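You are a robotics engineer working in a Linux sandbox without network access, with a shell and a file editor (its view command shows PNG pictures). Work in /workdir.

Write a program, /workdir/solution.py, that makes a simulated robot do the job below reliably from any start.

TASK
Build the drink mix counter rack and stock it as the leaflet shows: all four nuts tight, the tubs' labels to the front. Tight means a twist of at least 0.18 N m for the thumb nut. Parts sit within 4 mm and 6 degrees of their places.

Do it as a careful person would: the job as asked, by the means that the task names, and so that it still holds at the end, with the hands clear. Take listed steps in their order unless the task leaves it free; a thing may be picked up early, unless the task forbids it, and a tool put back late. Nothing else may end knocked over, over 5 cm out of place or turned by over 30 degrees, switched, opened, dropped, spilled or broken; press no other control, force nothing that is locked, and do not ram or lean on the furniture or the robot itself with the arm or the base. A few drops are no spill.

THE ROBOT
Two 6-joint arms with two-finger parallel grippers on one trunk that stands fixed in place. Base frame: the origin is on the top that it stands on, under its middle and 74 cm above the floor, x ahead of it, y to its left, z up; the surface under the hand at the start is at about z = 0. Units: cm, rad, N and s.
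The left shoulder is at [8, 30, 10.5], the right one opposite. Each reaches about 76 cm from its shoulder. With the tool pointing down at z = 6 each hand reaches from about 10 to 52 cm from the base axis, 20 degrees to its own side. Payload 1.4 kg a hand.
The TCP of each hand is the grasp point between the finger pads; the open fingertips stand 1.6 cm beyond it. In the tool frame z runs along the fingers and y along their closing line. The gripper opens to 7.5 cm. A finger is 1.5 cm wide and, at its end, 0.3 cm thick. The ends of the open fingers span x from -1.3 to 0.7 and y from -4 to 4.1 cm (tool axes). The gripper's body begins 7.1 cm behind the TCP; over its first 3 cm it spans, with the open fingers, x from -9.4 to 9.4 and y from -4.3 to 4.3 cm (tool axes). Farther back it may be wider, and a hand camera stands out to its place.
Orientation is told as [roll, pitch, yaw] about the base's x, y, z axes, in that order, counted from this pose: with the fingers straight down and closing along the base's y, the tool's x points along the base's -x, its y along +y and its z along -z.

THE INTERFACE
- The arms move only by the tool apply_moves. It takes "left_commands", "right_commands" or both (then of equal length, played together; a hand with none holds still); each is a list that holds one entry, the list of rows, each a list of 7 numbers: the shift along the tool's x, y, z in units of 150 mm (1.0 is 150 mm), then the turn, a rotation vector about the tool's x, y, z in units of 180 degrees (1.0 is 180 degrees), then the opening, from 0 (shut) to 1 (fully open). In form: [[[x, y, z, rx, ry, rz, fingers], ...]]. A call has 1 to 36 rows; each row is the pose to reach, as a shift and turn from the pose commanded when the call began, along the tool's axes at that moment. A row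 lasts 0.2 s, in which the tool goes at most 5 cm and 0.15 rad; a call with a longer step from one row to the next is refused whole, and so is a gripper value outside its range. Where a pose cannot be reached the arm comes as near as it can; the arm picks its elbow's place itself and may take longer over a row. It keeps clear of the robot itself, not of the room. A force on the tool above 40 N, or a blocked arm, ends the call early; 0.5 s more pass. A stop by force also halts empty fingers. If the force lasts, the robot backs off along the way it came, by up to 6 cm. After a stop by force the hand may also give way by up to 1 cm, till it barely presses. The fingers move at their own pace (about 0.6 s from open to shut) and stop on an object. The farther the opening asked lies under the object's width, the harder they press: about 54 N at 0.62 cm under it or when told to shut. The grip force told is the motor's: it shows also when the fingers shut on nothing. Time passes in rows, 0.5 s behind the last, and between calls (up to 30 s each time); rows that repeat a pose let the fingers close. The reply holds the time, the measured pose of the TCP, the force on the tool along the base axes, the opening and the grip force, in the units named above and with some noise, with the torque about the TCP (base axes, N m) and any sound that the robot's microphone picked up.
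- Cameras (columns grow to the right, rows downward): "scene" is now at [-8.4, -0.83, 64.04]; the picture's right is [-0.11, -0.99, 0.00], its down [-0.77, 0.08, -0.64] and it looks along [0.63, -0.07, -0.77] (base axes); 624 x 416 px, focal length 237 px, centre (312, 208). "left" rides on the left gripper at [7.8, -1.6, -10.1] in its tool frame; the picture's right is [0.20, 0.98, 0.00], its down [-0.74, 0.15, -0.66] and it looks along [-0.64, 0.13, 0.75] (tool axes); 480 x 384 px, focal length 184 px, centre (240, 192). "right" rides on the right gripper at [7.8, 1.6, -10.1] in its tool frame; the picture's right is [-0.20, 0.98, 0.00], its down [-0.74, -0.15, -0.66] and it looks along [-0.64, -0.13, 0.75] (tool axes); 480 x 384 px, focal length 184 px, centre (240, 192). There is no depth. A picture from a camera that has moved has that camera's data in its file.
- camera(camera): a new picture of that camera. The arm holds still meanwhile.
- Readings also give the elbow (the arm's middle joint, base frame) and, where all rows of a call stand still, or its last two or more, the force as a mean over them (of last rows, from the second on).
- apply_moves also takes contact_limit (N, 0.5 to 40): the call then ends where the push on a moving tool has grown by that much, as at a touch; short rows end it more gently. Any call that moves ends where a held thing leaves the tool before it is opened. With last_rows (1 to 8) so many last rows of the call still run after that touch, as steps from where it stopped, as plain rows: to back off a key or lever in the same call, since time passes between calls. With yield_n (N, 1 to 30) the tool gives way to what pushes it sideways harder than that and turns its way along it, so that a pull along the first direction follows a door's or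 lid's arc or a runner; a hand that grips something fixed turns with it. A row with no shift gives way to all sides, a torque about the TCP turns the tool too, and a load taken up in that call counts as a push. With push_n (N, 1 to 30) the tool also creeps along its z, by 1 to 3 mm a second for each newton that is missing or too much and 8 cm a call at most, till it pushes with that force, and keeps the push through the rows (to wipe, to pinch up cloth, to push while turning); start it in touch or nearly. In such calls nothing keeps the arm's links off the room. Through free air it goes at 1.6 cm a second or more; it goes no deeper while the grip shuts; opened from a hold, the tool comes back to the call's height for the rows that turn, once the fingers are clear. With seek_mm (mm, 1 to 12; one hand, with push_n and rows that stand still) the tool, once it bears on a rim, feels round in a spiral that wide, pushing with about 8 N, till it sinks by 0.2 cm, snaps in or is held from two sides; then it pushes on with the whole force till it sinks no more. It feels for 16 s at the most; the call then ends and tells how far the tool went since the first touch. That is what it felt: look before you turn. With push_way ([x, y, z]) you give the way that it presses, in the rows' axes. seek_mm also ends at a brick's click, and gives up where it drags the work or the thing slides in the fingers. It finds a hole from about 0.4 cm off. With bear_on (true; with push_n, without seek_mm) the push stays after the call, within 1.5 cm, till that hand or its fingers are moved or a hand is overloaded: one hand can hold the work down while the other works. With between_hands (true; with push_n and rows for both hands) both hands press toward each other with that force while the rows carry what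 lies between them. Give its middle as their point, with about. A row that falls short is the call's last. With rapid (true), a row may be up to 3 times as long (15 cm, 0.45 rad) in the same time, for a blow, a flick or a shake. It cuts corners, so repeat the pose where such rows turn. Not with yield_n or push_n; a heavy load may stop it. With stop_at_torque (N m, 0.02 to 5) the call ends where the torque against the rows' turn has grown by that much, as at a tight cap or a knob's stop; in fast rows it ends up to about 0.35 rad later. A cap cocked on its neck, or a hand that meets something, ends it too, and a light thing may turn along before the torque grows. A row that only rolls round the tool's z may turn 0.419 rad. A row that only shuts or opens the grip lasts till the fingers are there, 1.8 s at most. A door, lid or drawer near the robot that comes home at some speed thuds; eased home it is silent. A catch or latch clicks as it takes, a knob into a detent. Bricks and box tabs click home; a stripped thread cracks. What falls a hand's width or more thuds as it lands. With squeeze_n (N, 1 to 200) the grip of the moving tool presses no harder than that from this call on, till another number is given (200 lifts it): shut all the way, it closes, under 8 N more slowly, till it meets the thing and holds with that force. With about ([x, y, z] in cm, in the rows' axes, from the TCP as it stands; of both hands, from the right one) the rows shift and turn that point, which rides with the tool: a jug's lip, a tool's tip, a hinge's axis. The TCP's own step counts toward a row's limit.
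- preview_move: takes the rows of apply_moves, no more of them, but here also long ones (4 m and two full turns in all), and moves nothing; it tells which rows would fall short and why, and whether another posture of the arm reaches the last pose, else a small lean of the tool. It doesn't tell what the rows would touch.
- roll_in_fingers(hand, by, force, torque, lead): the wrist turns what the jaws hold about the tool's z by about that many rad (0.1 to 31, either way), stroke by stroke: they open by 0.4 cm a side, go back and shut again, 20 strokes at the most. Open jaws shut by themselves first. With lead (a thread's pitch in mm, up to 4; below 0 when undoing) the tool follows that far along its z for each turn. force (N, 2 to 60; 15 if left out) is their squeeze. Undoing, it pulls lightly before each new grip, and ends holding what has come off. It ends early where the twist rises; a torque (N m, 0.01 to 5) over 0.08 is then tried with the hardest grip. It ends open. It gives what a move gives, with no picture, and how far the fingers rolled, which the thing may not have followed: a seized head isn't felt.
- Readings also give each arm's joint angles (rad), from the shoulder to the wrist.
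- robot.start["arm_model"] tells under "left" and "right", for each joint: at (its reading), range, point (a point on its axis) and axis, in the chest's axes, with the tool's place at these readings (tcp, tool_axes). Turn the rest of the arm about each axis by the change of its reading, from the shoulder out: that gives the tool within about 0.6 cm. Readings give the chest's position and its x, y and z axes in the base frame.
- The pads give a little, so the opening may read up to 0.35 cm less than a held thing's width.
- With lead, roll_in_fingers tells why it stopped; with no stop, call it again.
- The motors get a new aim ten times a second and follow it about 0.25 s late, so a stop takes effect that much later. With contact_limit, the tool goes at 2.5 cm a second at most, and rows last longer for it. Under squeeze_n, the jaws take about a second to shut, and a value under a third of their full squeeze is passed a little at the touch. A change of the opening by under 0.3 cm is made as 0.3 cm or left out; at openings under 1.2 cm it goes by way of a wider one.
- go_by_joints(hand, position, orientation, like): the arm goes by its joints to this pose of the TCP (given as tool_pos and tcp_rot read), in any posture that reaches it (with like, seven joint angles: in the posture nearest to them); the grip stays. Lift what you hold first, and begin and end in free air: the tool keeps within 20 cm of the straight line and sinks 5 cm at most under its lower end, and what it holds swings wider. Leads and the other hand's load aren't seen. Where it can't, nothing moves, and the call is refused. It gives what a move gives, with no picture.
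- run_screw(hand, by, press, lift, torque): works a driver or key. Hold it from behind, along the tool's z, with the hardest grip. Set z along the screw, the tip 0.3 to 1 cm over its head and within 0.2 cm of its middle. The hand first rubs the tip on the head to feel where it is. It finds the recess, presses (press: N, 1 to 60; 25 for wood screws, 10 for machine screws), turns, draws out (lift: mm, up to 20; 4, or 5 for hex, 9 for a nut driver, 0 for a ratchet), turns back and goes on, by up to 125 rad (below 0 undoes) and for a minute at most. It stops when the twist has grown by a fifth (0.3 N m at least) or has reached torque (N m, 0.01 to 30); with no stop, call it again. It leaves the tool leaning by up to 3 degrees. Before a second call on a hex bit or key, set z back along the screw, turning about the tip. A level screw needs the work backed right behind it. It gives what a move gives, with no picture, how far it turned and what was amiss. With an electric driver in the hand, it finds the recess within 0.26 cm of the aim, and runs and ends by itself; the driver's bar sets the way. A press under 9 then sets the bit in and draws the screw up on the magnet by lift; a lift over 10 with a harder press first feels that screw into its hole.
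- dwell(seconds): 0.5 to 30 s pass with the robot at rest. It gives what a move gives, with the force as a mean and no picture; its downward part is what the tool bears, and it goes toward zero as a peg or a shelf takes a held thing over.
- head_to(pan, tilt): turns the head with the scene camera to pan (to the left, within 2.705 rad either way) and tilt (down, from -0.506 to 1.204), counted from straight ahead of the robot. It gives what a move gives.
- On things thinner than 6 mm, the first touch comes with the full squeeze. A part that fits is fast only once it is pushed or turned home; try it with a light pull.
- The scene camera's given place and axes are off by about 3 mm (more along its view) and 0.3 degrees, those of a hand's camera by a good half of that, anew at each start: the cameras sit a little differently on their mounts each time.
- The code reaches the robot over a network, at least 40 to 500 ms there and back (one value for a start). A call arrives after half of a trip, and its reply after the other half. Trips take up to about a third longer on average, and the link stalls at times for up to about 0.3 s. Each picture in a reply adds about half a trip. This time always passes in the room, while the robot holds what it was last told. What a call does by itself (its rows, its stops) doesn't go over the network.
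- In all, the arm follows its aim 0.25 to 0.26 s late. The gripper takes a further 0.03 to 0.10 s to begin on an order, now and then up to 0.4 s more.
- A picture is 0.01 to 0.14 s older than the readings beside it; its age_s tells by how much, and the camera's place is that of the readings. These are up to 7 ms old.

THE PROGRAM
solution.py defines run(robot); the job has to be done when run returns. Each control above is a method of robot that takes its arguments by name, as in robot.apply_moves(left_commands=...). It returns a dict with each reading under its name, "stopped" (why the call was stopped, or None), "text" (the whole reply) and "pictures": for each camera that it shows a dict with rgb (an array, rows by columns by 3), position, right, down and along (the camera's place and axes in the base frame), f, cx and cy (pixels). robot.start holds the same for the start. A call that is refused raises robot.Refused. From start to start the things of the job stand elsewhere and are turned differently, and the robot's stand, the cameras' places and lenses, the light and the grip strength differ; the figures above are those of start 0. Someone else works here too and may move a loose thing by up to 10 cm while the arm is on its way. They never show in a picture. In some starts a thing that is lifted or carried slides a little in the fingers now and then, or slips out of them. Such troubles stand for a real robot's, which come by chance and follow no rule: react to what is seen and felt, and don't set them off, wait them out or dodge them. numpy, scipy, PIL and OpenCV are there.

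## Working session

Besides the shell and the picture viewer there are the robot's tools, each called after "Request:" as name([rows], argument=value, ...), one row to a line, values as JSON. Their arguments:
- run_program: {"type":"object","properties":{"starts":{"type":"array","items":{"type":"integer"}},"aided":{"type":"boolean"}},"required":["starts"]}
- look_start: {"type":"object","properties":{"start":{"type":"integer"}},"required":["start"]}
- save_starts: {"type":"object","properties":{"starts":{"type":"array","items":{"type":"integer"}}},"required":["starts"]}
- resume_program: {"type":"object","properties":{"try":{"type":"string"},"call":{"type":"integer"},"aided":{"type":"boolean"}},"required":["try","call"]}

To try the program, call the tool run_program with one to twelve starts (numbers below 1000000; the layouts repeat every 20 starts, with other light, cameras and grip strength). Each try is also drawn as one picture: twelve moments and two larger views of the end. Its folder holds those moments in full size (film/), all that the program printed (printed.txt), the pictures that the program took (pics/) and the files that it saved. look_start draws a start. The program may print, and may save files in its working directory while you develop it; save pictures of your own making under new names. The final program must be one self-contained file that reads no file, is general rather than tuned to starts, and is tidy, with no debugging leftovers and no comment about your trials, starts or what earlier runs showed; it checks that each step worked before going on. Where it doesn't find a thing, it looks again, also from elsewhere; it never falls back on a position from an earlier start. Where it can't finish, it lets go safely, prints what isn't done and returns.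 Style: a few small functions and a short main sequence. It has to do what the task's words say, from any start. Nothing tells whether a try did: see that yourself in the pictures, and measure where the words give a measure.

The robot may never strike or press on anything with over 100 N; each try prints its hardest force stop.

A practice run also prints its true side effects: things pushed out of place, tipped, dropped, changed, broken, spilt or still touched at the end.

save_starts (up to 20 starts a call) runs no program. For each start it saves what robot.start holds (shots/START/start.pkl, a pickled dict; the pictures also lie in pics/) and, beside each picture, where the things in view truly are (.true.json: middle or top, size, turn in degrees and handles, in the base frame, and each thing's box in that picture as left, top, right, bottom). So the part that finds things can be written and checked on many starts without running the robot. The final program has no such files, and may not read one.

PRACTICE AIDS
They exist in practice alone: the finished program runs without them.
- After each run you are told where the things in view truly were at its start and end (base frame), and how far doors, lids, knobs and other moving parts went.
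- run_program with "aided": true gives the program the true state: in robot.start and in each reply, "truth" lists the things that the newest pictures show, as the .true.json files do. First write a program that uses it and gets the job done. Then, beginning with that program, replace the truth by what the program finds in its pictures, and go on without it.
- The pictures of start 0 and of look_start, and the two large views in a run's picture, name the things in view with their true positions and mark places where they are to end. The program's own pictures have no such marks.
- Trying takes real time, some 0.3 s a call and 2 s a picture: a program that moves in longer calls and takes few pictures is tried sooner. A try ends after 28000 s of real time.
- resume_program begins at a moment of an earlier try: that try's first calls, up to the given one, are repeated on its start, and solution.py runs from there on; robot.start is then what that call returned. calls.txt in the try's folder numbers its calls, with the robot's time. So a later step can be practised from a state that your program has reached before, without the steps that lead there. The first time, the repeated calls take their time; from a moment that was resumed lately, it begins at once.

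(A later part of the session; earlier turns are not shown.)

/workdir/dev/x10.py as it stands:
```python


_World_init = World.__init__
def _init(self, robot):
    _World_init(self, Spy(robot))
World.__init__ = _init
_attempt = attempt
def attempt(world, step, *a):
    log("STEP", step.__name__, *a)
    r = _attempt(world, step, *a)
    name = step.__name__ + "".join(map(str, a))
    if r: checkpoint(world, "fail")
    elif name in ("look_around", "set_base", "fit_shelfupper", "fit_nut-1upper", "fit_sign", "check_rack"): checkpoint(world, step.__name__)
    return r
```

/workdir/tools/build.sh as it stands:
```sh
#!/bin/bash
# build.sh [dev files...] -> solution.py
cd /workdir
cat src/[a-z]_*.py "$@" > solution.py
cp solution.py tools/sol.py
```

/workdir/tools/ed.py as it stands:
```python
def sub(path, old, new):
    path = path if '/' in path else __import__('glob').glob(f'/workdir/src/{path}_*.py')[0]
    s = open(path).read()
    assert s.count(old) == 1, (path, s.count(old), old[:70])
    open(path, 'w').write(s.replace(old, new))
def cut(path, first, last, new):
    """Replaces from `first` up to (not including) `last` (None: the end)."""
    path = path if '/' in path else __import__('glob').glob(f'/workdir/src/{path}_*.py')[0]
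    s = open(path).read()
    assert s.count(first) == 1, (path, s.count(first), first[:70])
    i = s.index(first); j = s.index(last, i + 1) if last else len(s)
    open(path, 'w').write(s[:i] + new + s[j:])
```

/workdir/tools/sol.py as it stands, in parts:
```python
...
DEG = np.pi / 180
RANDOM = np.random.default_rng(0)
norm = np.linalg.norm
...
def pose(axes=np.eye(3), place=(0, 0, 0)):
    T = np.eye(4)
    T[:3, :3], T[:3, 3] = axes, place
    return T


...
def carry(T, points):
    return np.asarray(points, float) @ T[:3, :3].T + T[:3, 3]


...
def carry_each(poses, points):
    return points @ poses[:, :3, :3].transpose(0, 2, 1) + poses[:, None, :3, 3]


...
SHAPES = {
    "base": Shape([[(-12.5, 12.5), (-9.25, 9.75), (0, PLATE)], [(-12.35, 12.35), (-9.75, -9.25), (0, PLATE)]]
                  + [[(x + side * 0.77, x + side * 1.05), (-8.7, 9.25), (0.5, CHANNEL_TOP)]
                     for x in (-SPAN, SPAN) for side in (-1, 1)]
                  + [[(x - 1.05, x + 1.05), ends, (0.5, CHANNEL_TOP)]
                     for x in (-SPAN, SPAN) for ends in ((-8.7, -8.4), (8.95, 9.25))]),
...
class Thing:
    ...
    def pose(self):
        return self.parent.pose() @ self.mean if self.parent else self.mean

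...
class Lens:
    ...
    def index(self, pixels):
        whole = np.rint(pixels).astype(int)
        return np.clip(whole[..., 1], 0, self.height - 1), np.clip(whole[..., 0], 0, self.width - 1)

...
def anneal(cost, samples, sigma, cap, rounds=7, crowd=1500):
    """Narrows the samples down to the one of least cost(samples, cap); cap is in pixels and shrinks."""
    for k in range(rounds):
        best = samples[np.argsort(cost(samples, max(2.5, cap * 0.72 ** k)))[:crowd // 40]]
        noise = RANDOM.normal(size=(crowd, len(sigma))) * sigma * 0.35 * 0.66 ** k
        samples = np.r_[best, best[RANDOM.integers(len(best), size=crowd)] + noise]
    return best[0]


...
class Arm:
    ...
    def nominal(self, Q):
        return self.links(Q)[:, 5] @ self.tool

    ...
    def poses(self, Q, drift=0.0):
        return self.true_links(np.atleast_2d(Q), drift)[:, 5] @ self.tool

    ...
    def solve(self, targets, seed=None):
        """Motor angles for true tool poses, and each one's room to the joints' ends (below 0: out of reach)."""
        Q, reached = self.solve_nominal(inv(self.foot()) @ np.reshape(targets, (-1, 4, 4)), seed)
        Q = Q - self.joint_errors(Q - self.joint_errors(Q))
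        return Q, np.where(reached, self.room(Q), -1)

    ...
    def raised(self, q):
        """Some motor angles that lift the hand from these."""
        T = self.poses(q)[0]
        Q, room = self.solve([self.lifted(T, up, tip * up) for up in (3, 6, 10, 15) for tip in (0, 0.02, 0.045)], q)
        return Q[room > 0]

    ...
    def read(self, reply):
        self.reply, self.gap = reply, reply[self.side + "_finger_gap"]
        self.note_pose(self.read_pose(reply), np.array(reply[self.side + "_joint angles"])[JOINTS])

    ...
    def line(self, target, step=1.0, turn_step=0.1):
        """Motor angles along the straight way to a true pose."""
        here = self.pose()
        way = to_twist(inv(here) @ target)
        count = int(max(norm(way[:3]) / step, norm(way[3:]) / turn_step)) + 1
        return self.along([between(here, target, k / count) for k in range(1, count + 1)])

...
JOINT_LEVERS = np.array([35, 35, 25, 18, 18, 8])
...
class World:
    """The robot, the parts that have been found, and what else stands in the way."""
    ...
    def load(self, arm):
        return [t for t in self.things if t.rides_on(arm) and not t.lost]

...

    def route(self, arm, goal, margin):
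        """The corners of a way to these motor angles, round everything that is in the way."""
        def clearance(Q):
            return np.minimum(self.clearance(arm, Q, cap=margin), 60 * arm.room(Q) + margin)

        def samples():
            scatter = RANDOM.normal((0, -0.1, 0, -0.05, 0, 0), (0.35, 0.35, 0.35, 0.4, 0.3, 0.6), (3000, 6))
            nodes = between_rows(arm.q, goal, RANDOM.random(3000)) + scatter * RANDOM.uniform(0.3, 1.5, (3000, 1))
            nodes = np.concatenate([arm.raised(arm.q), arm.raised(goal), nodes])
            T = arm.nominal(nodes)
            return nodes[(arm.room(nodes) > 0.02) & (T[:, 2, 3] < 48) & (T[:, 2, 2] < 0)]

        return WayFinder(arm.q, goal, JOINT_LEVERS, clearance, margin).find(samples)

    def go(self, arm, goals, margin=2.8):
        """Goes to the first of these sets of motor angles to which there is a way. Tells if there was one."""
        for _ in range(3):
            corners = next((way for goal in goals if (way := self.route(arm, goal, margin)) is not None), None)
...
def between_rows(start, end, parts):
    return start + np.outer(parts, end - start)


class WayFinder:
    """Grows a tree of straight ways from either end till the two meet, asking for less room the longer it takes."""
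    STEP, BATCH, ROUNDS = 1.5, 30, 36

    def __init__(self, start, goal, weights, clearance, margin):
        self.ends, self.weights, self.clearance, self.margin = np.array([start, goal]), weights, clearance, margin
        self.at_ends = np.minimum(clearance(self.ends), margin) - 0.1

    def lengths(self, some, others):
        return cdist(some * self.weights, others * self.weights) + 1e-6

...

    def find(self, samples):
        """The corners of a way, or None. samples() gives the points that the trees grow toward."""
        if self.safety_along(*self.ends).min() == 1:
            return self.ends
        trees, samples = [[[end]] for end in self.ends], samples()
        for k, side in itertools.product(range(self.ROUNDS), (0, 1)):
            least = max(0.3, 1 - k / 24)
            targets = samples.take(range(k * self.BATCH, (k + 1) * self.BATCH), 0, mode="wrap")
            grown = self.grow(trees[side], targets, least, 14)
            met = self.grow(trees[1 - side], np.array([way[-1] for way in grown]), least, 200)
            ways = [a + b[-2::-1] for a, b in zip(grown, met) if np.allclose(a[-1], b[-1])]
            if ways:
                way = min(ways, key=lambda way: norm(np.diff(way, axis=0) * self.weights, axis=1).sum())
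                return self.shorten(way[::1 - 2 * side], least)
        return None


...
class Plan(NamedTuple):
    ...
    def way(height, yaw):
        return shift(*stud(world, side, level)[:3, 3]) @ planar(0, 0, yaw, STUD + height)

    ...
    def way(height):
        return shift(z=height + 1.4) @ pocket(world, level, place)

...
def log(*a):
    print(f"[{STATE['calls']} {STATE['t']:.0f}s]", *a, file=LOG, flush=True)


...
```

```bash
cd /workdir; cp -r src /tmp/src_043; cat tools/ed.py; cat > /tmp/e1.py <<'E'
exec(open('tools/ed.py').read())
cut('d', '    def route(self, arm, goal, margin):', 'return WayFinder(arm.q, goal, JOINT_LEVERS, clearance, margin).find(samples)', '''    def route(self, arm, goal, margin):
        """The corners of a way to these motor angles, round everything that is in the way. A load goes low and level."""
        def clearance(Q):
            return np.minimum(self.clearance(arm, Q, cap=margin), 60 * arm.room(Q) + margin)

        def samples():
            scatter = RANDOM.normal((0, -0.1, 0, -0.05, 0, 0), (0.35, 0.35, 0.35, 0.4, 0.3, 0.6), (3000, 6))
            nodes = between_rows(arm.q, goal, RANDOM.random(3000)) + scatter * RANDOM.uniform(0.3, 1.5, (3000, 1))
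            nodes = np.concatenate([arm.raised(arm.q), arm.raised(goal), nodes])
            T = arm.nominal(nodes)
            return nodes[(arm.room(nodes) > 0.02) & (T[:, 2, 3] < 48) & (T[:, 2, 2] < 0)]

        for lane in [Lane(arm, goal, leeway) for leeway in (4, 9, 15) if self.load(arm)]:
            finder = WayFinder(arm.q, goal, JOINT_LEVERS, lambda Q: np.minimum(clearance(Q), lane.room(Q) + margin), margin)
            if (way := finder.find(lambda: lane.draw_in(samples()), 7)) is not None:
                return way
        return WayFinder(arm.q, goal, JOINT_LEVERS, clearance, margin).find(samples)''')
sub('d', '''class WayFinder:''', '''class Lane:
    """Where a load may go on its way to the goal: `leeway` higher than need be, and thrice as many degrees aslant."""

    def __init__(self, arm, goal, leeway):
        self.arm, self.ends, self.leeway = arm, arm.poses(np.array([arm.q, goal])), leeway

    def ceiling(self, T):
        heights, away = self.ends[:, 2, 3], cdist(T[:, :2, 3], self.ends[:, :2, 3])
        ramps = heights + self.leeway / 2 - 0.7 * np.maximum(0, away - 6 - self.leeway)
        return np.maximum(heights.min() + self.leeway, ramps.max(1))

    def room(self, Q):
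        T, ups = self.arm.poses(Q), self.ends[:, 2, :3]
        slant = (cdist(T[:, 2, :3], ups).sum(1) - norm(ups[0] - ups[1])) / 2
        return np.minimum(self.ceiling(T) - T[:, 2, 3], (3 * self.leeway * DEG - slant) * 15)

    def draw_in(self, Q):
        """Motor angles near these that are in the lane."""
        T = self.arm.poses(Q)
        ups = between_rows(*self.ends[:, 2, :3], RANDOM.random(len(T)))
        T[:, :3, :3] = T[:, :3, :3] @ Rotation.from_rotvec(0.9 * np.cross(ups, T[:, 2, :3])).as_matrix()
        T[:, 2, 3] = self.ceiling(T) - self.leeway * RANDOM.random(len(T)) ** 2
        Q, room = self.arm.solve(T)
        return np.r_[Q[room > 0.02], [self.arm.q]]


class WayFinder:''')
sub('d', '''    STEP, BATCH, ROUNDS = 1.5, 30, 36''', '''    STEP, BATCH = 1.5, 30''')
sub('d', '''    def find(self, samples):''', '''    def find(self, samples, rounds=36):''')
sub('d', 'range(self.ROUNDS)', 'range(rounds)')
E
python3 /tmp/e1.py; cat > dev/x12.py <<'E'


_route = World.route
def route(self, arm, goal, margin):
    t0 = time.process_time(); way = _route(self, arm, goal, margin)
    if self.load(arm) and way is not None:
        Q = np.concatenate([np.linspace(a, b, int(norm((b - a) * JOINT_LEVERS)) + 2) for a, b in itertools.pairwise(way)])
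        t = self.load(arm)[0]; T = arm.poses(Q) @ t.mean
        z = carry_each(T, t.shape.points[::5])[..., 2].min(1)
        tilt = np.degrees(np.arccos(np.clip(T[:, 2, :3] @ T[0, 2, :3], -1, 1)))
        log(f"   ROUTE {t.kind} len {len(Q)} corners {len(way)} z {z[0]:.0f} {z[-1]:.0f} max {z.max():.0f} mean {z.mean():.1f} tilt {tilt.max():.0f} {tilt[-1]:.0f} clear {np.median(self.clearance(arm, Q)):.1f} cpu {time.process_time() - t0:.1f}")
    return way
World.route = route
E
mkdir -p /tmp/rt; cat > /tmp/rt/sum.py <<'E'
import sys,glob,re,numpy as np
for tag in sys.argv[1:]:
    R={}
    for f in glob.glob(f'/tmp/rt/{tag}_*.txt'):
        for l in open(f):
            if 'ROUTE' in l:
                w=l[l.index('ROUTE'):].split(); R.setdefault(w[1],[]).append([float(w[i]) for i in (3,5,7,8,10,12,14,15,17,19)])
    print(tag,'len corners z0 z1 max mean tilt tiltend clear cpu')
    for k,v in R.items(): v=np.array(v); print(' ',k,len(v),v.mean(0).round(1),'p90',np.percentile(v,90,0).round(0)[[0,4,5,6,9]])
E
export OMP_NUM_THREADS=1 OPENBLAS_NUM_THREADS=1
cat /tmp/src_043/[a-z]_*.py dev/dev.py dev/x10.py dev/x12.py > tools/sol.py
time (echo 0 3 7 14 | tr ' ' '\n' | xargs -P 2 -I{} sh -c 'timeout 280 python3 tools/dry.py {} v > /tmp/rt/old_{}.txt 2>&1')
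tools/build.sh dev/dev.py dev/x10.py dev/x12.py
time (echo 0 3 7 14 | tr ' ' '\n' | xargs -P 2 -I{} sh -c 'timeout 280 python3 tools/dry.py {} v > /tmp/rt/new_{}.txt 2>&1')
python3 /tmp/rt/sum.py old new; tail -qn1 /tmp/rt/*.txt | cut -c1-200
```

```text
def sub(path, old, new):
    path = path if '/' in path else __import__('glob').glob(f'/workdir/src/{path}_*.py')[0]
    s = open(path).read()
    assert s.count(old) == 1, (path, s.count(old), old[:70])
    open(path, 'w').write(s.replace(old, new))
def cut(path, first, last, new):
    """Replaces from `first` up to (not including) `last` (None: the end)."""
    path = path if '/' in path else __import__('glob').glob(f'/workdir/src/{path}_*.py')[0]
    s = open(path).read()
    assert s.count(first) == 1, (path, s.count(first), first[:70])
    i = s.index(first); j = s.index(last, i + 1) if last else len(s)
    open(path, 'w').write(s[:i] + new + s[j:])
old len corners z0 z1 max mean tilt tiltend clear cpu
  nut 30 [76.8  3.6  3.   8.5 19.1 12.8 25.6  0.   5.1  0.2] p90 [114.  28.  18.  51.   0.]
  frame 8 [39.   2.5  3.4  5.   7.6  6.2  4.9  4.9  4.   0.1] p90 [46.  8.  6.  5.  0.]
  shelf 8 [98.5  4.6  2.5 12.  28.  17.4 51.6  3.   6.1  0.8] p90 [103.  31.  19.  62.   1.]
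  sign 4 [51.   3.8  3.5 23.  26.8 18.5 28.5  7.   3.7  0.2] p90 [69. 30. 19. 37.  0.]
  tub 29 [71.5  4.1  2.6 10.6 27.1 17.4 36.4  0.   5.1  0.3] p90 [95. 38. 23. 62.  1.]
new len corners z0 z1 max mean tilt tiltend clear cpu
SyntaxError: invalid syntax
SyntaxError: invalid syntax
SyntaxError: invalid syntax
SyntaxError: invalid syntax
0 cpu 44 rows 966s [19.  1.] -88 semmmmD 70 16.0 3.6 0 True fr fr sh sh nu:85 nu:90 nu:55 nu:55 si st st st st st st ch wi
14 cpu 45 rows 939s [19. -0.] -91 semmmmD 70 9.0 2.8 0 True fr fr sh sh nu:90 nu:85 nu:55 nu:55 si st st st st st stm ch wi
3 cpu 51 rows 958s [20. -2.] -90 semmmD 60 8.0 3.1 0 True fr fr sh sh nu:80 nu:90 nu:50 nu:60 si st st st st st st ch wi
7 cpu 55 rows 991s [20. -0.] -90 semmmD 60 13.0 3.2 0 True fr fr sh sh nu:85 nu:90 nu:55 nu:55 si st stm stm st stm stm ch wi
real	1m40.951s
user	3m14.691s
sys	0m1.078s

real	0m0.163s
user	0m0.255s
sys	0m0.059s
```

```bash
cd /workdir; python3 - <<'E'
exec(open('tools/ed.py').read())
sub('d','find(samples)return WayFinder(arm.q, goal, JOINT_LEVERS, clearance, margin).find(samples)','find(samples)')
E
export OMP_NUM_THREADS=1 OPENBLAS_NUM_THREADS=1
tools/build.sh dev/dev.py dev/x10.py dev/x12.py
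time (echo 0 3 7 14 | tr ' ' '\n' | xargs -P 2 -I{} sh -c 'timeout 280 python3 tools/dry.py {} v > /tmp/rt/new_{}.txt 2>&1')
python3 /tmp/rt/sum.py old new; tail -qn1 /tmp/rt/new*.txt | cut -c1-200; grep -h ROUTE /tmp/rt/new_0.txt
```

```text
old len corners z0 z1 max mean tilt tiltend clear cpu
  nut 30 [76.8  3.6  3.   8.5 19.1 12.8 25.6  0.   5.1  0.2] p90 [114.  28.  18.  51.   0.]
  frame 8 [39.   2.5  3.4  5.   7.6  6.2  4.9  4.9  4.   0.1] p90 [46.  8.  6.  5.  0.]
  shelf 8 [98.5  4.6  2.5 12.  28.  17.4 51.6  3.   6.1  0.8] p90 [103.  31.  19.  62.   1.]
  sign 4 [51.   3.8  3.5 23.  26.8 18.5 28.5  7.   3.7  0.2] p90 [69. 30. 19. 37.  0.]
  tub 29 [71.5  4.1  2.6 10.6 27.1 17.4 36.4  0.   5.1  0.3] p90 [95. 38. 23. 62.  1.]
new len corners z0 z1 max mean tilt tiltend clear cpu
  nut 30 [76.3  4.3  3.   8.5 10.9  8.3  6.3  0.   3.6  0.7] p90 [117.  16.  13.  11.   1.]
  frame 8 [39.   2.6  3.4  5.   6.5  5.6  4.9  4.9  3.4  0.3] p90 [46.  7.  6.  5.  0.]
  shelf 8 [99.9  5.   2.5 12.  27.  16.8 50.1  3.   5.9  2.6] p90 [115.  37.  20.  60.   3.]
  sign 4 [57.8  4.5  3.5 23.  23.8 16.3  9.5  7.   3.1  0.5] p90 [79. 25. 18. 11.  1.]
  tub 29 [79.3  4.6  2.6 10.6 20.8 13.8 25.6  0.   4.4  1.3] p90 [112.  35.  23.  53.   2.]
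0 cpu 69 rows 960s [19.  1.] -88 semmmmD 70 16.0 3.6 0 True fr fr sh sh nu:85 nu:90 nu:55 nu:55 si st st st st st st! ch wi
14 cpu 54 rows 934s [19. -0.] -91 semmmmD 70 9.0 2.8 0 True fr fr sh sh nu:90 nu:85 nu:55 nu:55 si st st st st st stm ch wi
3 cpu 60 rows 946s [20. -2.] -90 semmmD 60 8.0 3.1 0 True fr fr sh sh nu:80 nu:90 nu:50 nu:60 si st st st st st st ch wi
7 cpu 77 rows 990s [20. -0.] -90 semmmD 60 13.0 3.2 0 True fr fr sh sh nu:85 nu:90 nu:55 nu:55 si st stm stm st stm stm! ch wi
4    ROUTE nut len 101 corners 4 z 3 4 max 6 mean 5.3 tilt 6 0 clear 3.3 cpu 0.7
6    ROUTE nut len 95 corners 4 z 3 4 max 7 mean 5.8 tilt 2 0 clear 3.8 cpu 0.6
8    ROUTE nut len 36 corners 3 z 3 4 max 7 mean 5.3 tilt 3 0 clear 3.2 cpu 0.4
10    ROUTE nut len 43 corners 3 z 3 4 max 5 mean 4.4 tilt 3 0 clear 3.2 cpu 0.3
12    ROUTE frame len 50 corners 3 z 3 5 max 7 mean 5.8 tilt 5 5 clear 3.7 cpu 0.3
13    ROUTE frame len 34 corners 3 z 3 5 max 6 mean 5.2 tilt 5 5 clear 2.8 cpu 0.3
17    ROUTE shelf len 100 corners 6 z 3 9 max 18 mean 10.4 tilt 45 3 clear 4.1 cpu 2.6
26    ROUTE shelf len 122 corners 5 z 3 15 max 30 mean 20.2 tilt 49 3 clear 8.0 cpu 3.0
29    ROUTE nut len 138 corners 4 z 3 9 max 9 mean 6.9 tilt 6 0 clear 3.2 cpu 0.7
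31    ROUTE nut len 83 corners 5 z 3 9 max 11 mean 7.6 tilt 4 0 clear 3.6 cpu 0.8
35    ROUTE nut len 94 corners 3 z 3 15 max 25 mean 14.7 tilt 26 0 clear 5.7 cpu 1.9
36    ROUTE nut len 71 corners 5 z 3 16 max 16 mean 12.8 tilt 9 0 clear 3.7 cpu 0.4
37    ROUTE sign len 50 corners 5 z 4 23 max 24 mean 18.7 tilt 10 7 clear 3.0 cpu 0.4
39    ROUTE tub len 117 corners 6 z 3 16 max 20 mean 12.4 tilt 28 0 clear 4.5 cpu 1.3
42    ROUTE tub len 101 corners 7 z 3 15 max 16 mean 12.0 tilt 13 0 clear 4.1 cpu 0.8
46    ROUTE tub len 98 corners 4 z 3 15 max 35 mean 22.6 tilt 51 0 clear 6.2 cpu 1.9
49    ROUTE tub len 75 corners 4 z 3 9 max 35 mean 23.5 tilt 45 0 clear 5.4 cpu 1.9
53    ROUTE tub len 111 corners 5 z 3 9 max 17 mean 14.0 tilt 24 0 clear 6.3 cpu 1.9
56    ROUTE tub len 87 corners 4 z 3 9 max 32 mean 20.2 tilt 44 0 clear 6.4 cpu 1.8
real	2m17.443s
user	4m19.461s
sys	0m0.770s
```

```bash
cd /workdir; grep -h -B8 -A6 TROUBLE /tmp/rt/new_0.txt | cut -c1-200 | head -24; grep -h  TROUBLE /tmp/rt/new_7.txt | cut -c1-200; grep -h "close_in\|ROUTE" /tmp/rt/new_0.txt | tail -22 | cut -c1-150
```

```text
53    floor [-0. -0.  0. -0. -0.  0.]
53 let_go right orange tub@[14.49 -4.46  5.05] base@[18.82  1.05  0.  ]
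53    end   [0. 0. 0. 0. 0. 0.] True 0
53 stock lower -1
53    plan 1.33 ('right', 10)
54 close_in right orange tub@[ 49. -29.   0.]
54 carry_over right orange tub@[ 49.  -29.    2.5] 0
56    ROUTE tub len 87 corners 4 z 3 9 max 32 mean 20.2 tilt 44 0 clear 6.4 cpu 1.8
63 TROUBLE no viewpoint
63 enter right orange tub@[14.12  6.24  8.9 ]
63    hover [-0.    0.    0.35] [-0.   -0.    0.35 -0.   -0.    0.  ]
63    down  [ 0.   -0.   -1.15] [ 0.    0.   -1.15  0.    0.    0.  ]
63    floor [-0. -0.  0. -0. -0.  0.]
63 let_go right orange tub@[14.12  6.24  5.05] base@[18.82  1.05  0.  ]
63    end   [-0.  0.  0.  0.  0.  0.] True 0
   0 ['lower', -1] TROUBLE no viewpoint
65 inspect sign@[26.71  1.32 16.5 ]
66    check sign True [0. 0. 0. 0. 0. 0.]
66 inspect lemon tub@[21.72  1.14 11.6 ]
66    check lemon tub True [ 0.  0.  0.  0.  0. -0.]
66 inspect orange tub@[14.3   0.89  5.  ]
66    check orange tub True [0. 0. 0. 0. 0. 0.]
72 TROUBLE no viewpoint
   7 ['lower', -1] TROUBLE no viewpoint
28 close_in right nut@[  7.95 -50.12   0.  ]
29    ROUTE nut len 138 corners 4 z 3 9 max 9 mean 6.9 tilt 6 0 clear 3.2 cpu 0.7
30 close_in left nut@[34.03 29.89 -0.  ]
31    ROUTE nut len 83 corners 5 z 3 9 max 11 mean 7.6 tilt 4 0 clear 3.6 cpu 0.8
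33 close_in right nut@[ 13.93 -50.13  -0.  ]
35    ROUTE nut len 94 corners 3 z 3 15 max 25 mean 14.7 tilt 26 0 clear 5.7 cpu 1.9
35 close_in left nut@[26.02 25.89 -0.  ]
36    ROUTE nut len 71 corners 5 z 3 16 max 16 mean 12.8 tilt 9 0 clear 3.7 cpu 0.4
36 close_in left sign@[43.42 16.55  1.  ]
37    ROUTE sign len 50 corners 5 z 4 23 max 24 mean 18.7 tilt 10 7 clear 3.0 cpu 0.4
38 close_in right lemon tub@[ 48.9 -13.2   0. ]
39    ROUTE tub len 117 corners 6 z 3 16 max 20 mean 12.4 tilt 28 0 clear 4.5 cpu 1.3
41 close_in right lemon tub@[ 49.7 -20.4   0. ]
42    ROUTE tub len 101 corners 7 z 3 15 max 16 mean 12.0 tilt 13 0 clear 4.1 cpu 0.8
43 close_in right lemon tub@[ 49.5 -49.1   0. ]
46    ROUTE tub len 98 corners 4 z 3 15 max 35 mean 22.6 tilt 51 0 clear 6.2 cpu 1.9
47 close_in left orange tub@[45.5 -4.6  0. ]
49    ROUTE tub len 75 corners 4 z 3 9 max 35 mean 23.5 tilt 45 0 clear 5.4 cpu 1.9
51 close_in right orange tub@[ 50.5 -36.5   0. ]
53    ROUTE tub len 111 corners 5 z 3 9 max 17 mean 14.0 tilt 24 0 clear 6.3 cpu 1.9
54 close_in right orange tub@[ 49. -29.   0.]
56    ROUTE tub len 87 corners 4 z 3 9 max 32 mean 20.2 tilt 44 0 clear 6.4 cpu 1.8
```

```bash
cd /workdir; cat > dev/x13.py <<'E'


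_route2 = World.route
_cnt = [0]
def route(self, arm, goal, margin):
    if self.load(arm):
        _cnt[0] += 1
        keep = self.view, self.study, self.robot
        del self.view, self.study
        for o in (self, *self.arms): o.robot = None
        pickle.dump((self, arm.side, goal, margin), open(f"/tmp/rt/case_{sys.argv[1]}_{_cnt[0]:02d}_{self.load(arm)[0].kind}.pkl", "wb"))
        self.view, self.study = keep[:2]
        for o in (self, *self.arms): o.robot = keep[2]
    return _route(self, arm, goal, margin)
World.route = route
E
export OMP_NUM_THREADS=1 OPENBLAS_NUM_THREADS=1
cat /tmp/src_043/[a-z]_*.py dev/dev.py dev/x10.py dev/x12.py dev/x13.py > tools/sol.py
time (echo 0 3 7 14 | tr ' ' '\n' | xargs -P 2 -I{} sh -c 'timeout 280 python3 tools/dry.py {} v > /tmp/rt/old_{}.txt 2>&1'); ls /tmp/rt/*.pkl | wc -l
tools/build.sh dev/dev.py dev/x10.py dev/x12.py
cat > tools/t64.py <<'E'
"""Top views of lanes."""
import sys,glob
exec(open('/workdir/tools/sol.py').read())
tiles=[]
for f in sys.argv[2:]:
    w,side,goal,margin=pickle.load(open(f,'rb')); arm=getattr(w,side)
    for t in w.things: t.shape=SHAPES[t.kind]
    lane=Lane(arm,goal,float(sys.argv[1]))
    scatter = RANDOM.normal((0, -0.1, 0, -0.05, 0, 0), (0.35, 0.35, 0.35, 0.4, 0.3, 0.6), (3000, 6))
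    nodes = between_rows(arm.q, goal, RANDOM.random(3000)) + scatter * RANDOM.uniform(0.3, 1.5, (3000, 1))
    Q=lane.draw_in(nodes[arm.room(nodes)>.02]); c=w.clearance(arm,Q); r=lane.room(Q); T=arm.poses(Q)
    im=np.full((420,480,3),255,np.uint8); px=lambda p:(int(240-p[1]*4),int(390-p[0]*5.2))
    for t in w.things:
        for p in carry(t.pose(),t.shape.points): cv2.circle(im,px(p),1,(120,120,120),-1)
    for t,cc,rr in zip(T,c,r): cv2.circle(im,px(t[:3,3]),2,(0,170,0) if cc>2.1 and rr>-.7 else (0,0,255) if rr>-.7 else (255,200,0),-1)
    for e in lane.ends:
        cv2.circle(im,px(e[:3,3]),6,(0,0,0),2); cv2.line(im,px(e[:3,3]),px(e[:3,3]-12*e[:3,2]),(0,0,0),2); cv2.line(im,px(e[:3,3]),px(e[:3,3]+6*e[:3,0]),(255,0,255),2)
    way=w.route(arm,goal,margin)
    P=arm.poses(np.concatenate([np.linspace(a,b,12) for a,b in itertools.pairwise(way)]))[:,:3,3]
    cv2.polylines(im,[np.int32([px(p) for p in P])],False,(255,0,0),2)
    print(f[-16:],side,len(Q),'z',lane.ends[:,2,3],'maxz',P[:,2].max().round(),'ends clear',w.clearance(arm,np.array([arm.q,goal])),'room',arm.room([arm.q,goal]),np.degrees(arm.q).round(),np.degrees(goal).round())
    tiles.append(im)
cv2.imwrite('view/lanes.png',np.vstack([np.hstack(tiles[i:i+3]) for i in range(0,len(tiles),3)]))
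E
ls /tmp/rt/case_0_*|tr '\n' ' '; python3 tools/t64.py 9 $(ls /tmp/rt/case_0_*tub.pkl | tail -4) /tmp/rt/case_0_*shelf.pkl
```

```text
79
/tmp/rt/case_0_01_nut.pkl /tmp/rt/case_0_02_nut.pkl /tmp/rt/case_0_03_nut.pkl /tmp/rt/case_0_04_nut.pkl /tmp/rt/case_0_05_frame.pkl /tmp/rt/case_0_06_frame.pkl /tmp/rt/case_0_07_shelf.pkl /tmp/rt/case_0_08_shelf.pkl /tmp/rt/case_0_09_nut.pkl /tmp/rt/case_0_10_nut.pkl /tmp/rt/case_0_11_nut.pkl /tmp/rt/case_0_12_nut.pkl /tmp/rt/case_0_13_sign.pkl /tmp/rt/case_0_14_tub.pkl /tmp/rt/case_0_15_tub.pkl /tmp/rt/case_0_16_tub.pkl /tmp/rt/case_0_17_tub.pkl /tmp/rt/case_0_18_tub.pkl /tmp/rt/case_0_19_tub.pkl ase_0_16_tub.pkl right 1596 z [ 8.25 21.25] maxz 39.0 ends clear [0.82 1.2 ] room [0.11 0.32] [-19.  45.  52.  82. 120.  87.] [ 65.  14.  71.  70.  77. -21.]
ase_0_17_tub.pkl left 2747 z [ 8.16 14.56] maxz 37.0 ends clear [2.6 2.1] room [1.1  0.71] [43. 22. 99.  5. 89.  5.] [ 77. -29. 132.  22.  89.   6.]
ase_0_18_tub.pkl right 2347 z [ 8.16 14.56] maxz 18.0 ends clear [1.91 1.2 ] room [0.26 0.55] [-22.  31.  83.  60.  41. -75.] [ 72. -38. 136.  33.  86.  -0.]
ase_0_19_tub.pkl right 918 z [ 8.29 14.69] maxz 43.0 ends clear [2.6 1.2] room [0.1  0.18] [   3.   34.   69.   82.   81. -110.] [79. 24. 71. 78. 90.  5.]
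e_0_07_shelf.pkl right 2393 z [ 4.4  11.13] maxz 45.0 ends clear [2.38 1.32] room [0.51 0.28] [-17.   7. 116.  59.  90. -14.] [ 77.  10.  96.  72.  89. -12.]
e_0_08_shelf.pkl right 2296 z [ 4.37 17.69] maxz 38.0 ends clear [2.6  1.32] room [0.69 0.24] [-40.  -1. 123.  49.  80. -40.] [ 61.   5.  87.  74.  81. -27.]
real	1m27.055s
user	2m48.542s
sys	0m0.743s
```

View /workdir/view/lanes.png

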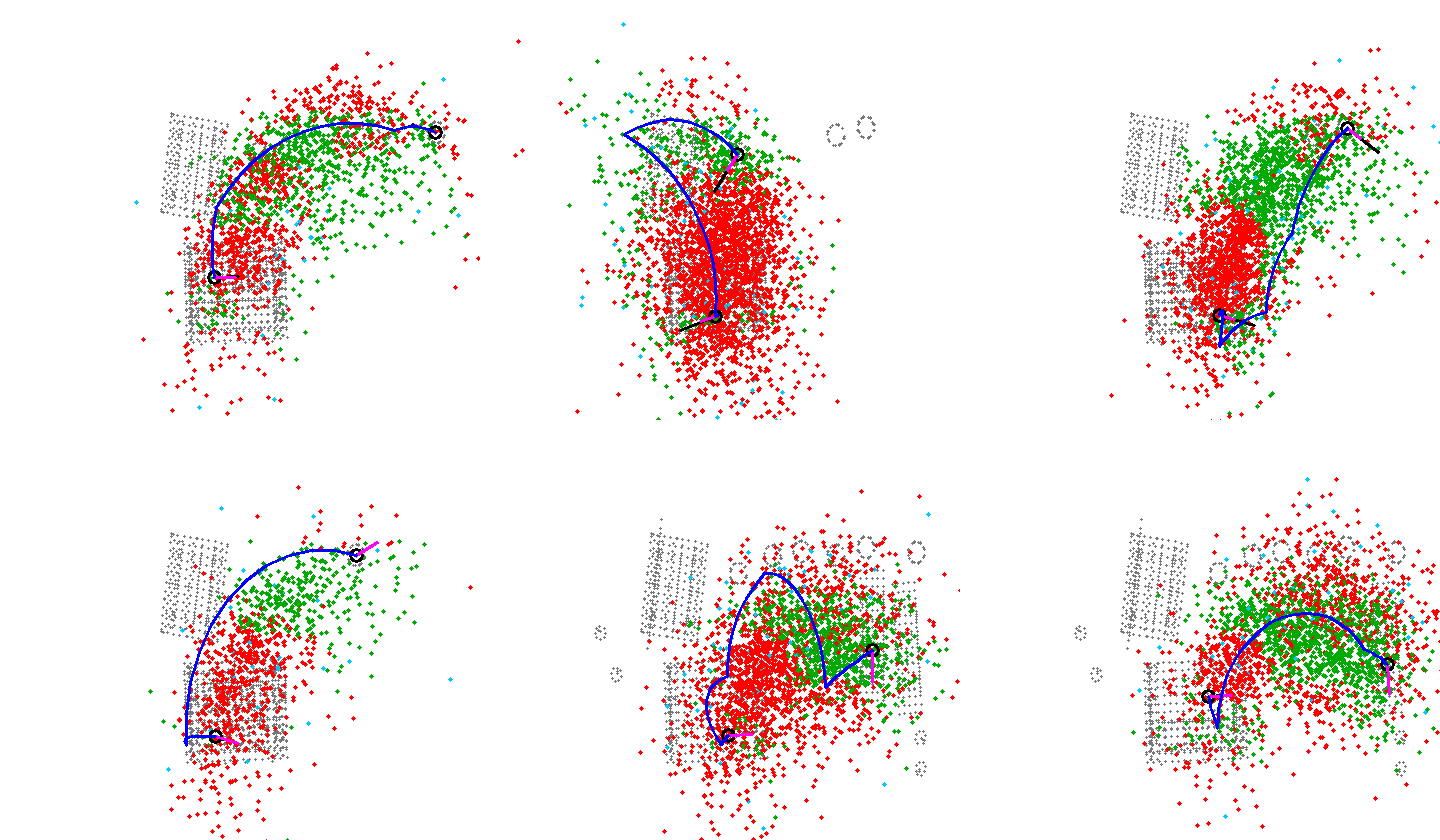

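```bash
cd /workdir; python3 - <<'E'
exec(open('tools/ed.py').read())
sub('d','''        T[:, 2, 3] = self.ceiling(T) - self.leeway''','''        outward = T[:, :2, 3] - self.arm.pivots[0, :2]
        T[:, :2, 3] += outward * (RANDOM.uniform(13, 46, len(T)) / norm(outward, axis=1) - 1)[:, None]
        T[:, 2, 3] = self.ceiling(T) - self.leeway''')
E
cat > tools/t65.py <<'E'
"""Benchmark of loaded routes."""
import sys,glob
exec(open('/workdir/tools/sol.py').read())
out=open(f'/tmp/rt/{sys.argv[1]}_{sys.argv[2]}.txt','w')
for f in sorted(glob.glob('/tmp/rt/case_*.pkl'))[int(sys.argv[2])::2]:
    if 'frame' in f or 'sign' in f: continue
    def log(*a): print(f[13:],*a,file=out)
    w,side,goal,margin=pickle.load(open(f,'rb')); arm=getattr(w,side)
    for t in w.things: t.shape=SHAPES[t.kind]
    if w.route(arm,goal,margin) is None: log('NONE')
E
cat > tools/bench.sh <<'E'
cd /workdir; export OMP_NUM_THREADS=1 OPENBLAS_NUM_THREADS=1
tools/build.sh dev/dev.py dev/x10.py dev/x12.py
python3 tools/t65.py $1 0 & python3 tools/t65.py $1 1; wait; python3 /tmp/rt/sum.py $1; grep -h NONE /tmp/rt/$1_*.txt
E
chmod +x tools/bench.sh; tools/bench.sh b1; python3 tools/t64.py 9 $(ls /tmp/rt/case_0_*tub.pkl | tail -4) /tmp/rt/case_0_*shelf.pkl | cut -c1-80
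```

```text
b1 len corners z0 z1 max mean tilt tiltend clear cpu
  nut 30 [80.1  4.3  3.   8.5 10.7  8.1  5.4  0.   3.8  0.6] p90 [119.  17.  13.  11.   1.]
  shelf 8 [95.8  5.1  2.5 12.  25.1 16.6 41.8  3.   5.2  2.2] p90 [106.  30.  18.  70.   3.]
  tub 29 [90.8  5.3  2.6 10.6 15.6 10.6 13.3  0.   3.8  0.9] p90 [124.  21.  15.  32.   2.]
ase_0_16_tub.pkl right 1902 z [ 8.25 21.25] maxz 21.0 ends clear [0.82 1.2 ] roo
ase_0_17_tub.pkl left 2547 z [ 8.16 14.56] maxz 23.0 ends clear [2.6 2.1] room [
ase_0_18_tub.pkl right 2238 z [ 8.16 14.56] maxz 22.0 ends clear [1.91 1.2 ] roo
ase_0_19_tub.pkl right 1445 z [ 8.29 14.69] maxz 47.0 ends clear [2.6 1.2] room 
e_0_07_shelf.pkl right 2221 z [ 4.4  11.13] maxz 23.0 ends clear [2.38 1.32] roo
e_0_08_shelf.pkl right 2282 z [ 4.37 17.69] maxz 32.0 ends clear [2.6  1.32] roo
```

View /workdir/view/lanes.png

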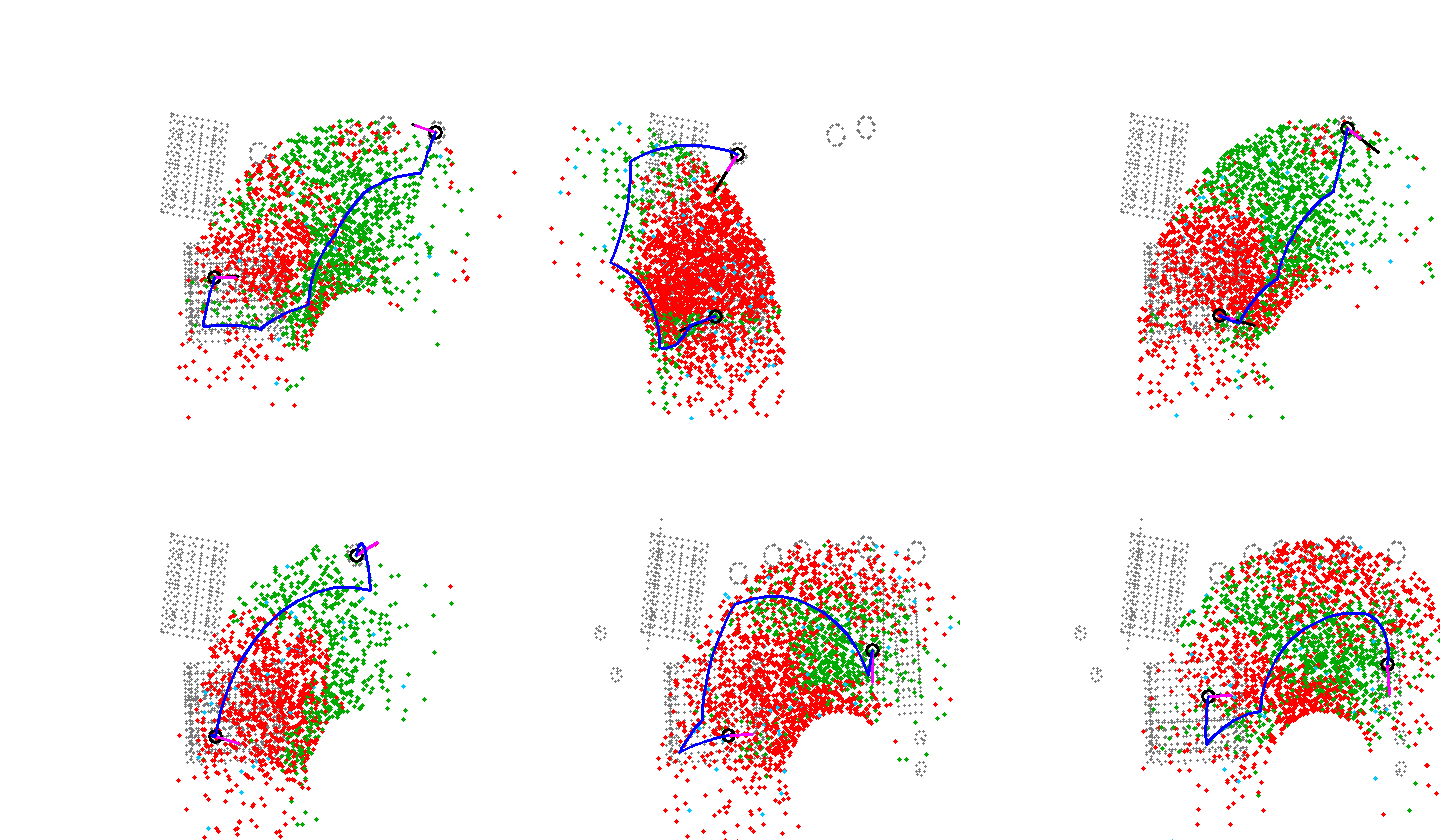

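```bash
cd /workdir; python3 - <<'E'
exec(open('tools/ed.py').read())
sub('d','for leeway in (4, 9, 15) if','for leeway in (4, 8, 13, 20) if')
sub('d','''        ups = between_rows(*self.ends[:, 2, :3], RANDOM.random(len(T)))
        T[:, :3, :3] = T[:, :3, :3] @ Rotation.from_rotvec(0.9 * np.cross(ups, T[:, 2, :3])).as_matrix()''','''        ups = between_rows(*self.ends[:, 2, :3], RANDOM.random(len(T)))
        righting = np.cross(ups, T[:, 2, :3]) * (1 - self.leeway / 20 * RANDOM.random((len(T), 1)))
        T[:, :3, :3] = T[:, :3, :3] @ Rotation.from_rotvec(righting).as_matrix()''')
E
tools/bench.sh b2; grep -h "tub len" /tmp/rt/b2_*.txt | sort | cut -c1-120
```

```text
b2 len corners z0 z1 max mean tilt tiltend clear cpu
  nut 30 [80.3  4.3  3.   8.5 10.4  8.   6.7  0.   3.8  0.6] p90 [120.  17.  13.  13.   1.]
  shelf 8 [105.6   5.8   2.5  12.   22.4  15.7  37.1   3.    5.1   2.9] p90 [115.  28.  18.  50.   3.]
  tub 29 [94.   5.1  2.6 10.6 15.2 10.5 14.2  0.   4.   1.2] p90 [132.  22.  15.  32.   2.]
0_14_tub.pkl    ROUTE tub len 128 corners 8 z 3 16 max 17 mean 9.2 tilt 11 0 clear 4.4 cpu 0.8
0_15_tub.pkl    ROUTE tub len 102 corners 7 z 3 15 max 16 mean 11.3 tilt 12 0 clear 3.3 cpu 0.7
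0_16_tub.pkl    ROUTE tub len 137 corners 6 z 3 15 max 17 mean 10.6 tilt 7 0 clear 4.4 cpu 1.2
0_17_tub.pkl    ROUTE tub len 108 corners 5 z 3 9 max 21 mean 15.0 tilt 31 0 clear 4.9 cpu 2.5
0_18_tub.pkl    ROUTE tub len 110 corners 5 z 3 9 max 15 mean 10.9 tilt 12 0 clear 4.1 cpu 1.9
0_19_tub.pkl    ROUTE tub len 131 corners 6 z 3 9 max 22 mean 14.2 tilt 37 0 clear 4.3 cpu 2.3
14_14_tub.pkl    ROUTE tub len 94 corners 5 z 2 16 max 17 mean 11.9 tilt 2 0 clear 3.4 cpu 1.1
14_15_tub.pkl    ROUTE tub len 102 corners 6 z 2 15 max 17 mean 12.0 tilt 6 0 clear 4.5 cpu 0.5
14_16_tub.pkl    ROUTE tub len 54 corners 3 z 2 15 max 16 mean 11.2 tilt 3 0 clear 3.6 cpu 0.4
14_17_tub.pkl    ROUTE tub len 94 corners 6 z 2 9 max 32 mean 16.9 tilt 45 0 clear 3.5 cpu 2.8
14_18_tub.pkl    ROUTE tub len 123 corners 5 z 2 9 max 22 mean 16.8 tilt 42 0 clear 4.4 cpu 2.4
14_19_tub.pkl    ROUTE tub len 30 corners 2 z 2 3 max 3 mean 2.9 tilt 0 0 clear 3.1 cpu 0.3
14_20_tub.pkl    ROUTE tub len 107 corners 6 z 2 9 max 23 mean 14.8 tilt 28 0 clear 3.9 cpu 2.5
3_13_tub.pkl    ROUTE tub len 130 corners 7 z 3 15 max 17 mean 13.1 tilt 20 0 clear 4.5 cpu 1.7
3_14_tub.pkl    ROUTE tub len 86 corners 5 z 3 15 max 17 mean 11.6 tilt 6 0 clear 3.6 cpu 0.5
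3_15_tub.pkl    ROUTE tub len 53 corners 3 z 3 16 max 17 mean 11.8 tilt 2 0 clear 4.4 cpu 0.3
3_16_tub.pkl    ROUTE tub len 116 corners 5 z 3 9 max 13 mean 8.5 tilt 13 0 clear 3.5 cpu 1.2
3_17_tub.pkl    ROUTE tub len 100 corners 6 z 3 9 max 10 mean 6.7 tilt 2 0 clear 3.8 cpu 0.6
3_18_tub.pkl    ROUTE tub len 113 corners 4 z 3 9 max 22 mean 15.4 tilt 21 0 clear 4.8 cpu 2.4
7_13_tub.pkl    ROUTE tub len 112 corners 7 z 3 15 max 17 mean 10.3 tilt 10 0 clear 3.7 cpu 0.6
7_14_tub.pkl    ROUTE tub len 26 corners 3 z 3 3 max 4 mean 3.5 tilt 1 0 clear 3.7 cpu 0.3
7_15_tub.pkl    ROUTE tub len 89 corners 5 z 2 15 max 17 mean 11.7 tilt 12 0 clear 4.8 cpu 0.4
7_16_tub.pkl    ROUTE tub len 43 corners 4 z 2 3 max 6 mean 4.5 tilt 4 0 clear 3.4 cpu 0.3
7_17_tub.pkl    ROUTE tub len 135 corners 6 z 2 15 max 15 mean 10.8 tilt 24 0 clear 4.3 cpu 1.4
7_18_tub.pkl    ROUTE tub len 138 corners 8 z 3 9 max 11 mean 8.4 tilt 26 0 clear 3.2 cpu 1.6
7_19_tub.pkl    ROUTE tub len 29 corners 2 z 3 3 max 3 mean 2.8 tilt 0 0 clear 2.9 cpu 0.3
7_20_tub.pkl    ROUTE tub len 92 corners 5 z 2 9 max 10 mean 8.9 tilt 6 0 clear 4.4 cpu 1.2
7_21_tub.pkl    ROUTE tub len 32 corners 2 z 3 3 max 3 mean 2.9 tilt 0 0 clear 3.0 cpu 0.4
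7_22_tub.pkl    ROUTE tub len 112 corners 6 z 2 9 max 22 mean 14.8 tilt 28 0 clear 5.6 cpu 2.4
```

```bash
cd /workdir; python3 - <<'E'
exec(open('tools/ed.py').read())
sub('d','for leeway in (4, 8, 13, 20) if','for leeway in (4, 7, 10, 15) if')
sub('d','''        heights, away = self.ends[:, 2, 3], cdist(T[:, :2, 3], self.ends[:, :2, 3])
        ramps = heights + self.leeway / 2 - 0.7 * np.maximum(0, away - 6 - self.leeway)
        return np.maximum(heights.min() + self.leeway, ramps.max(1))''','''        heights, away = self.ends[:, 2, 3], cdist(T[:, :2, 3], self.ends[:, :2, 3])
        ramps = heights + self.leeway * [0.5, 0.9][0] - 0.6 * np.maximum(0, away - 8 - 1.5 * self.leeway)
        return np.maximum(heights.min() + self.leeway, ramps.max(1))''')
sub('d','heights + self.leeway * [0.5, 0.9][0] - 0.6','heights + self.leeway - 2 - 0.6')
sub('d','self.leeway / 20 *','self.leeway / 15 *')
sub('d','(3 * self.leeway * DEG - slant)','(4 * self.leeway * DEG - slant)')
E
tools/bench.sh b3; python3 - <<'E'
exec(open('/workdir/tools/ed.py').read())
sub('d','samples()), 7)','samples()), 10)')
E
tools/bench.sh b4
```

```text
b3 len corners z0 z1 max mean tilt tiltend clear cpu
  nut 30 [80.5  4.3  3.   8.5 11.   8.7  7.2  0.   4.1  0.6] p90 [120.  17.  14.  15.   1.]
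  shelf 8 [106.6   5.4   2.5  12.   19.6  14.1  38.2   3.    4.4   2.7] p90 [118.  22.  16.  49.   3.]
  tub 29 [92.2  5.2  2.6 10.6 14.5 10.4 11.2  0.   3.8  1.1] p90 [131.  17.  13.  31.   2.]
b4 len corners z0 z1 max mean tilt tiltend clear cpu
  nut 30 [77.9  4.3  3.   8.5 10.7  8.4  5.8  0.   3.9  0.6] p90 [114.  17.  14.  12.   1.]
  shelf 8 [106.    5.6   2.5  12.   18.4  13.7  32.5   3.    4.1   3.1] p90 [126.  21.  16.  46.   4.]
  tub 29 [93.9  5.2  2.6 10.6 13.1  9.6  9.3  0.   3.6  1.1] p90 [128.  17.  13.  19.   2.]
```

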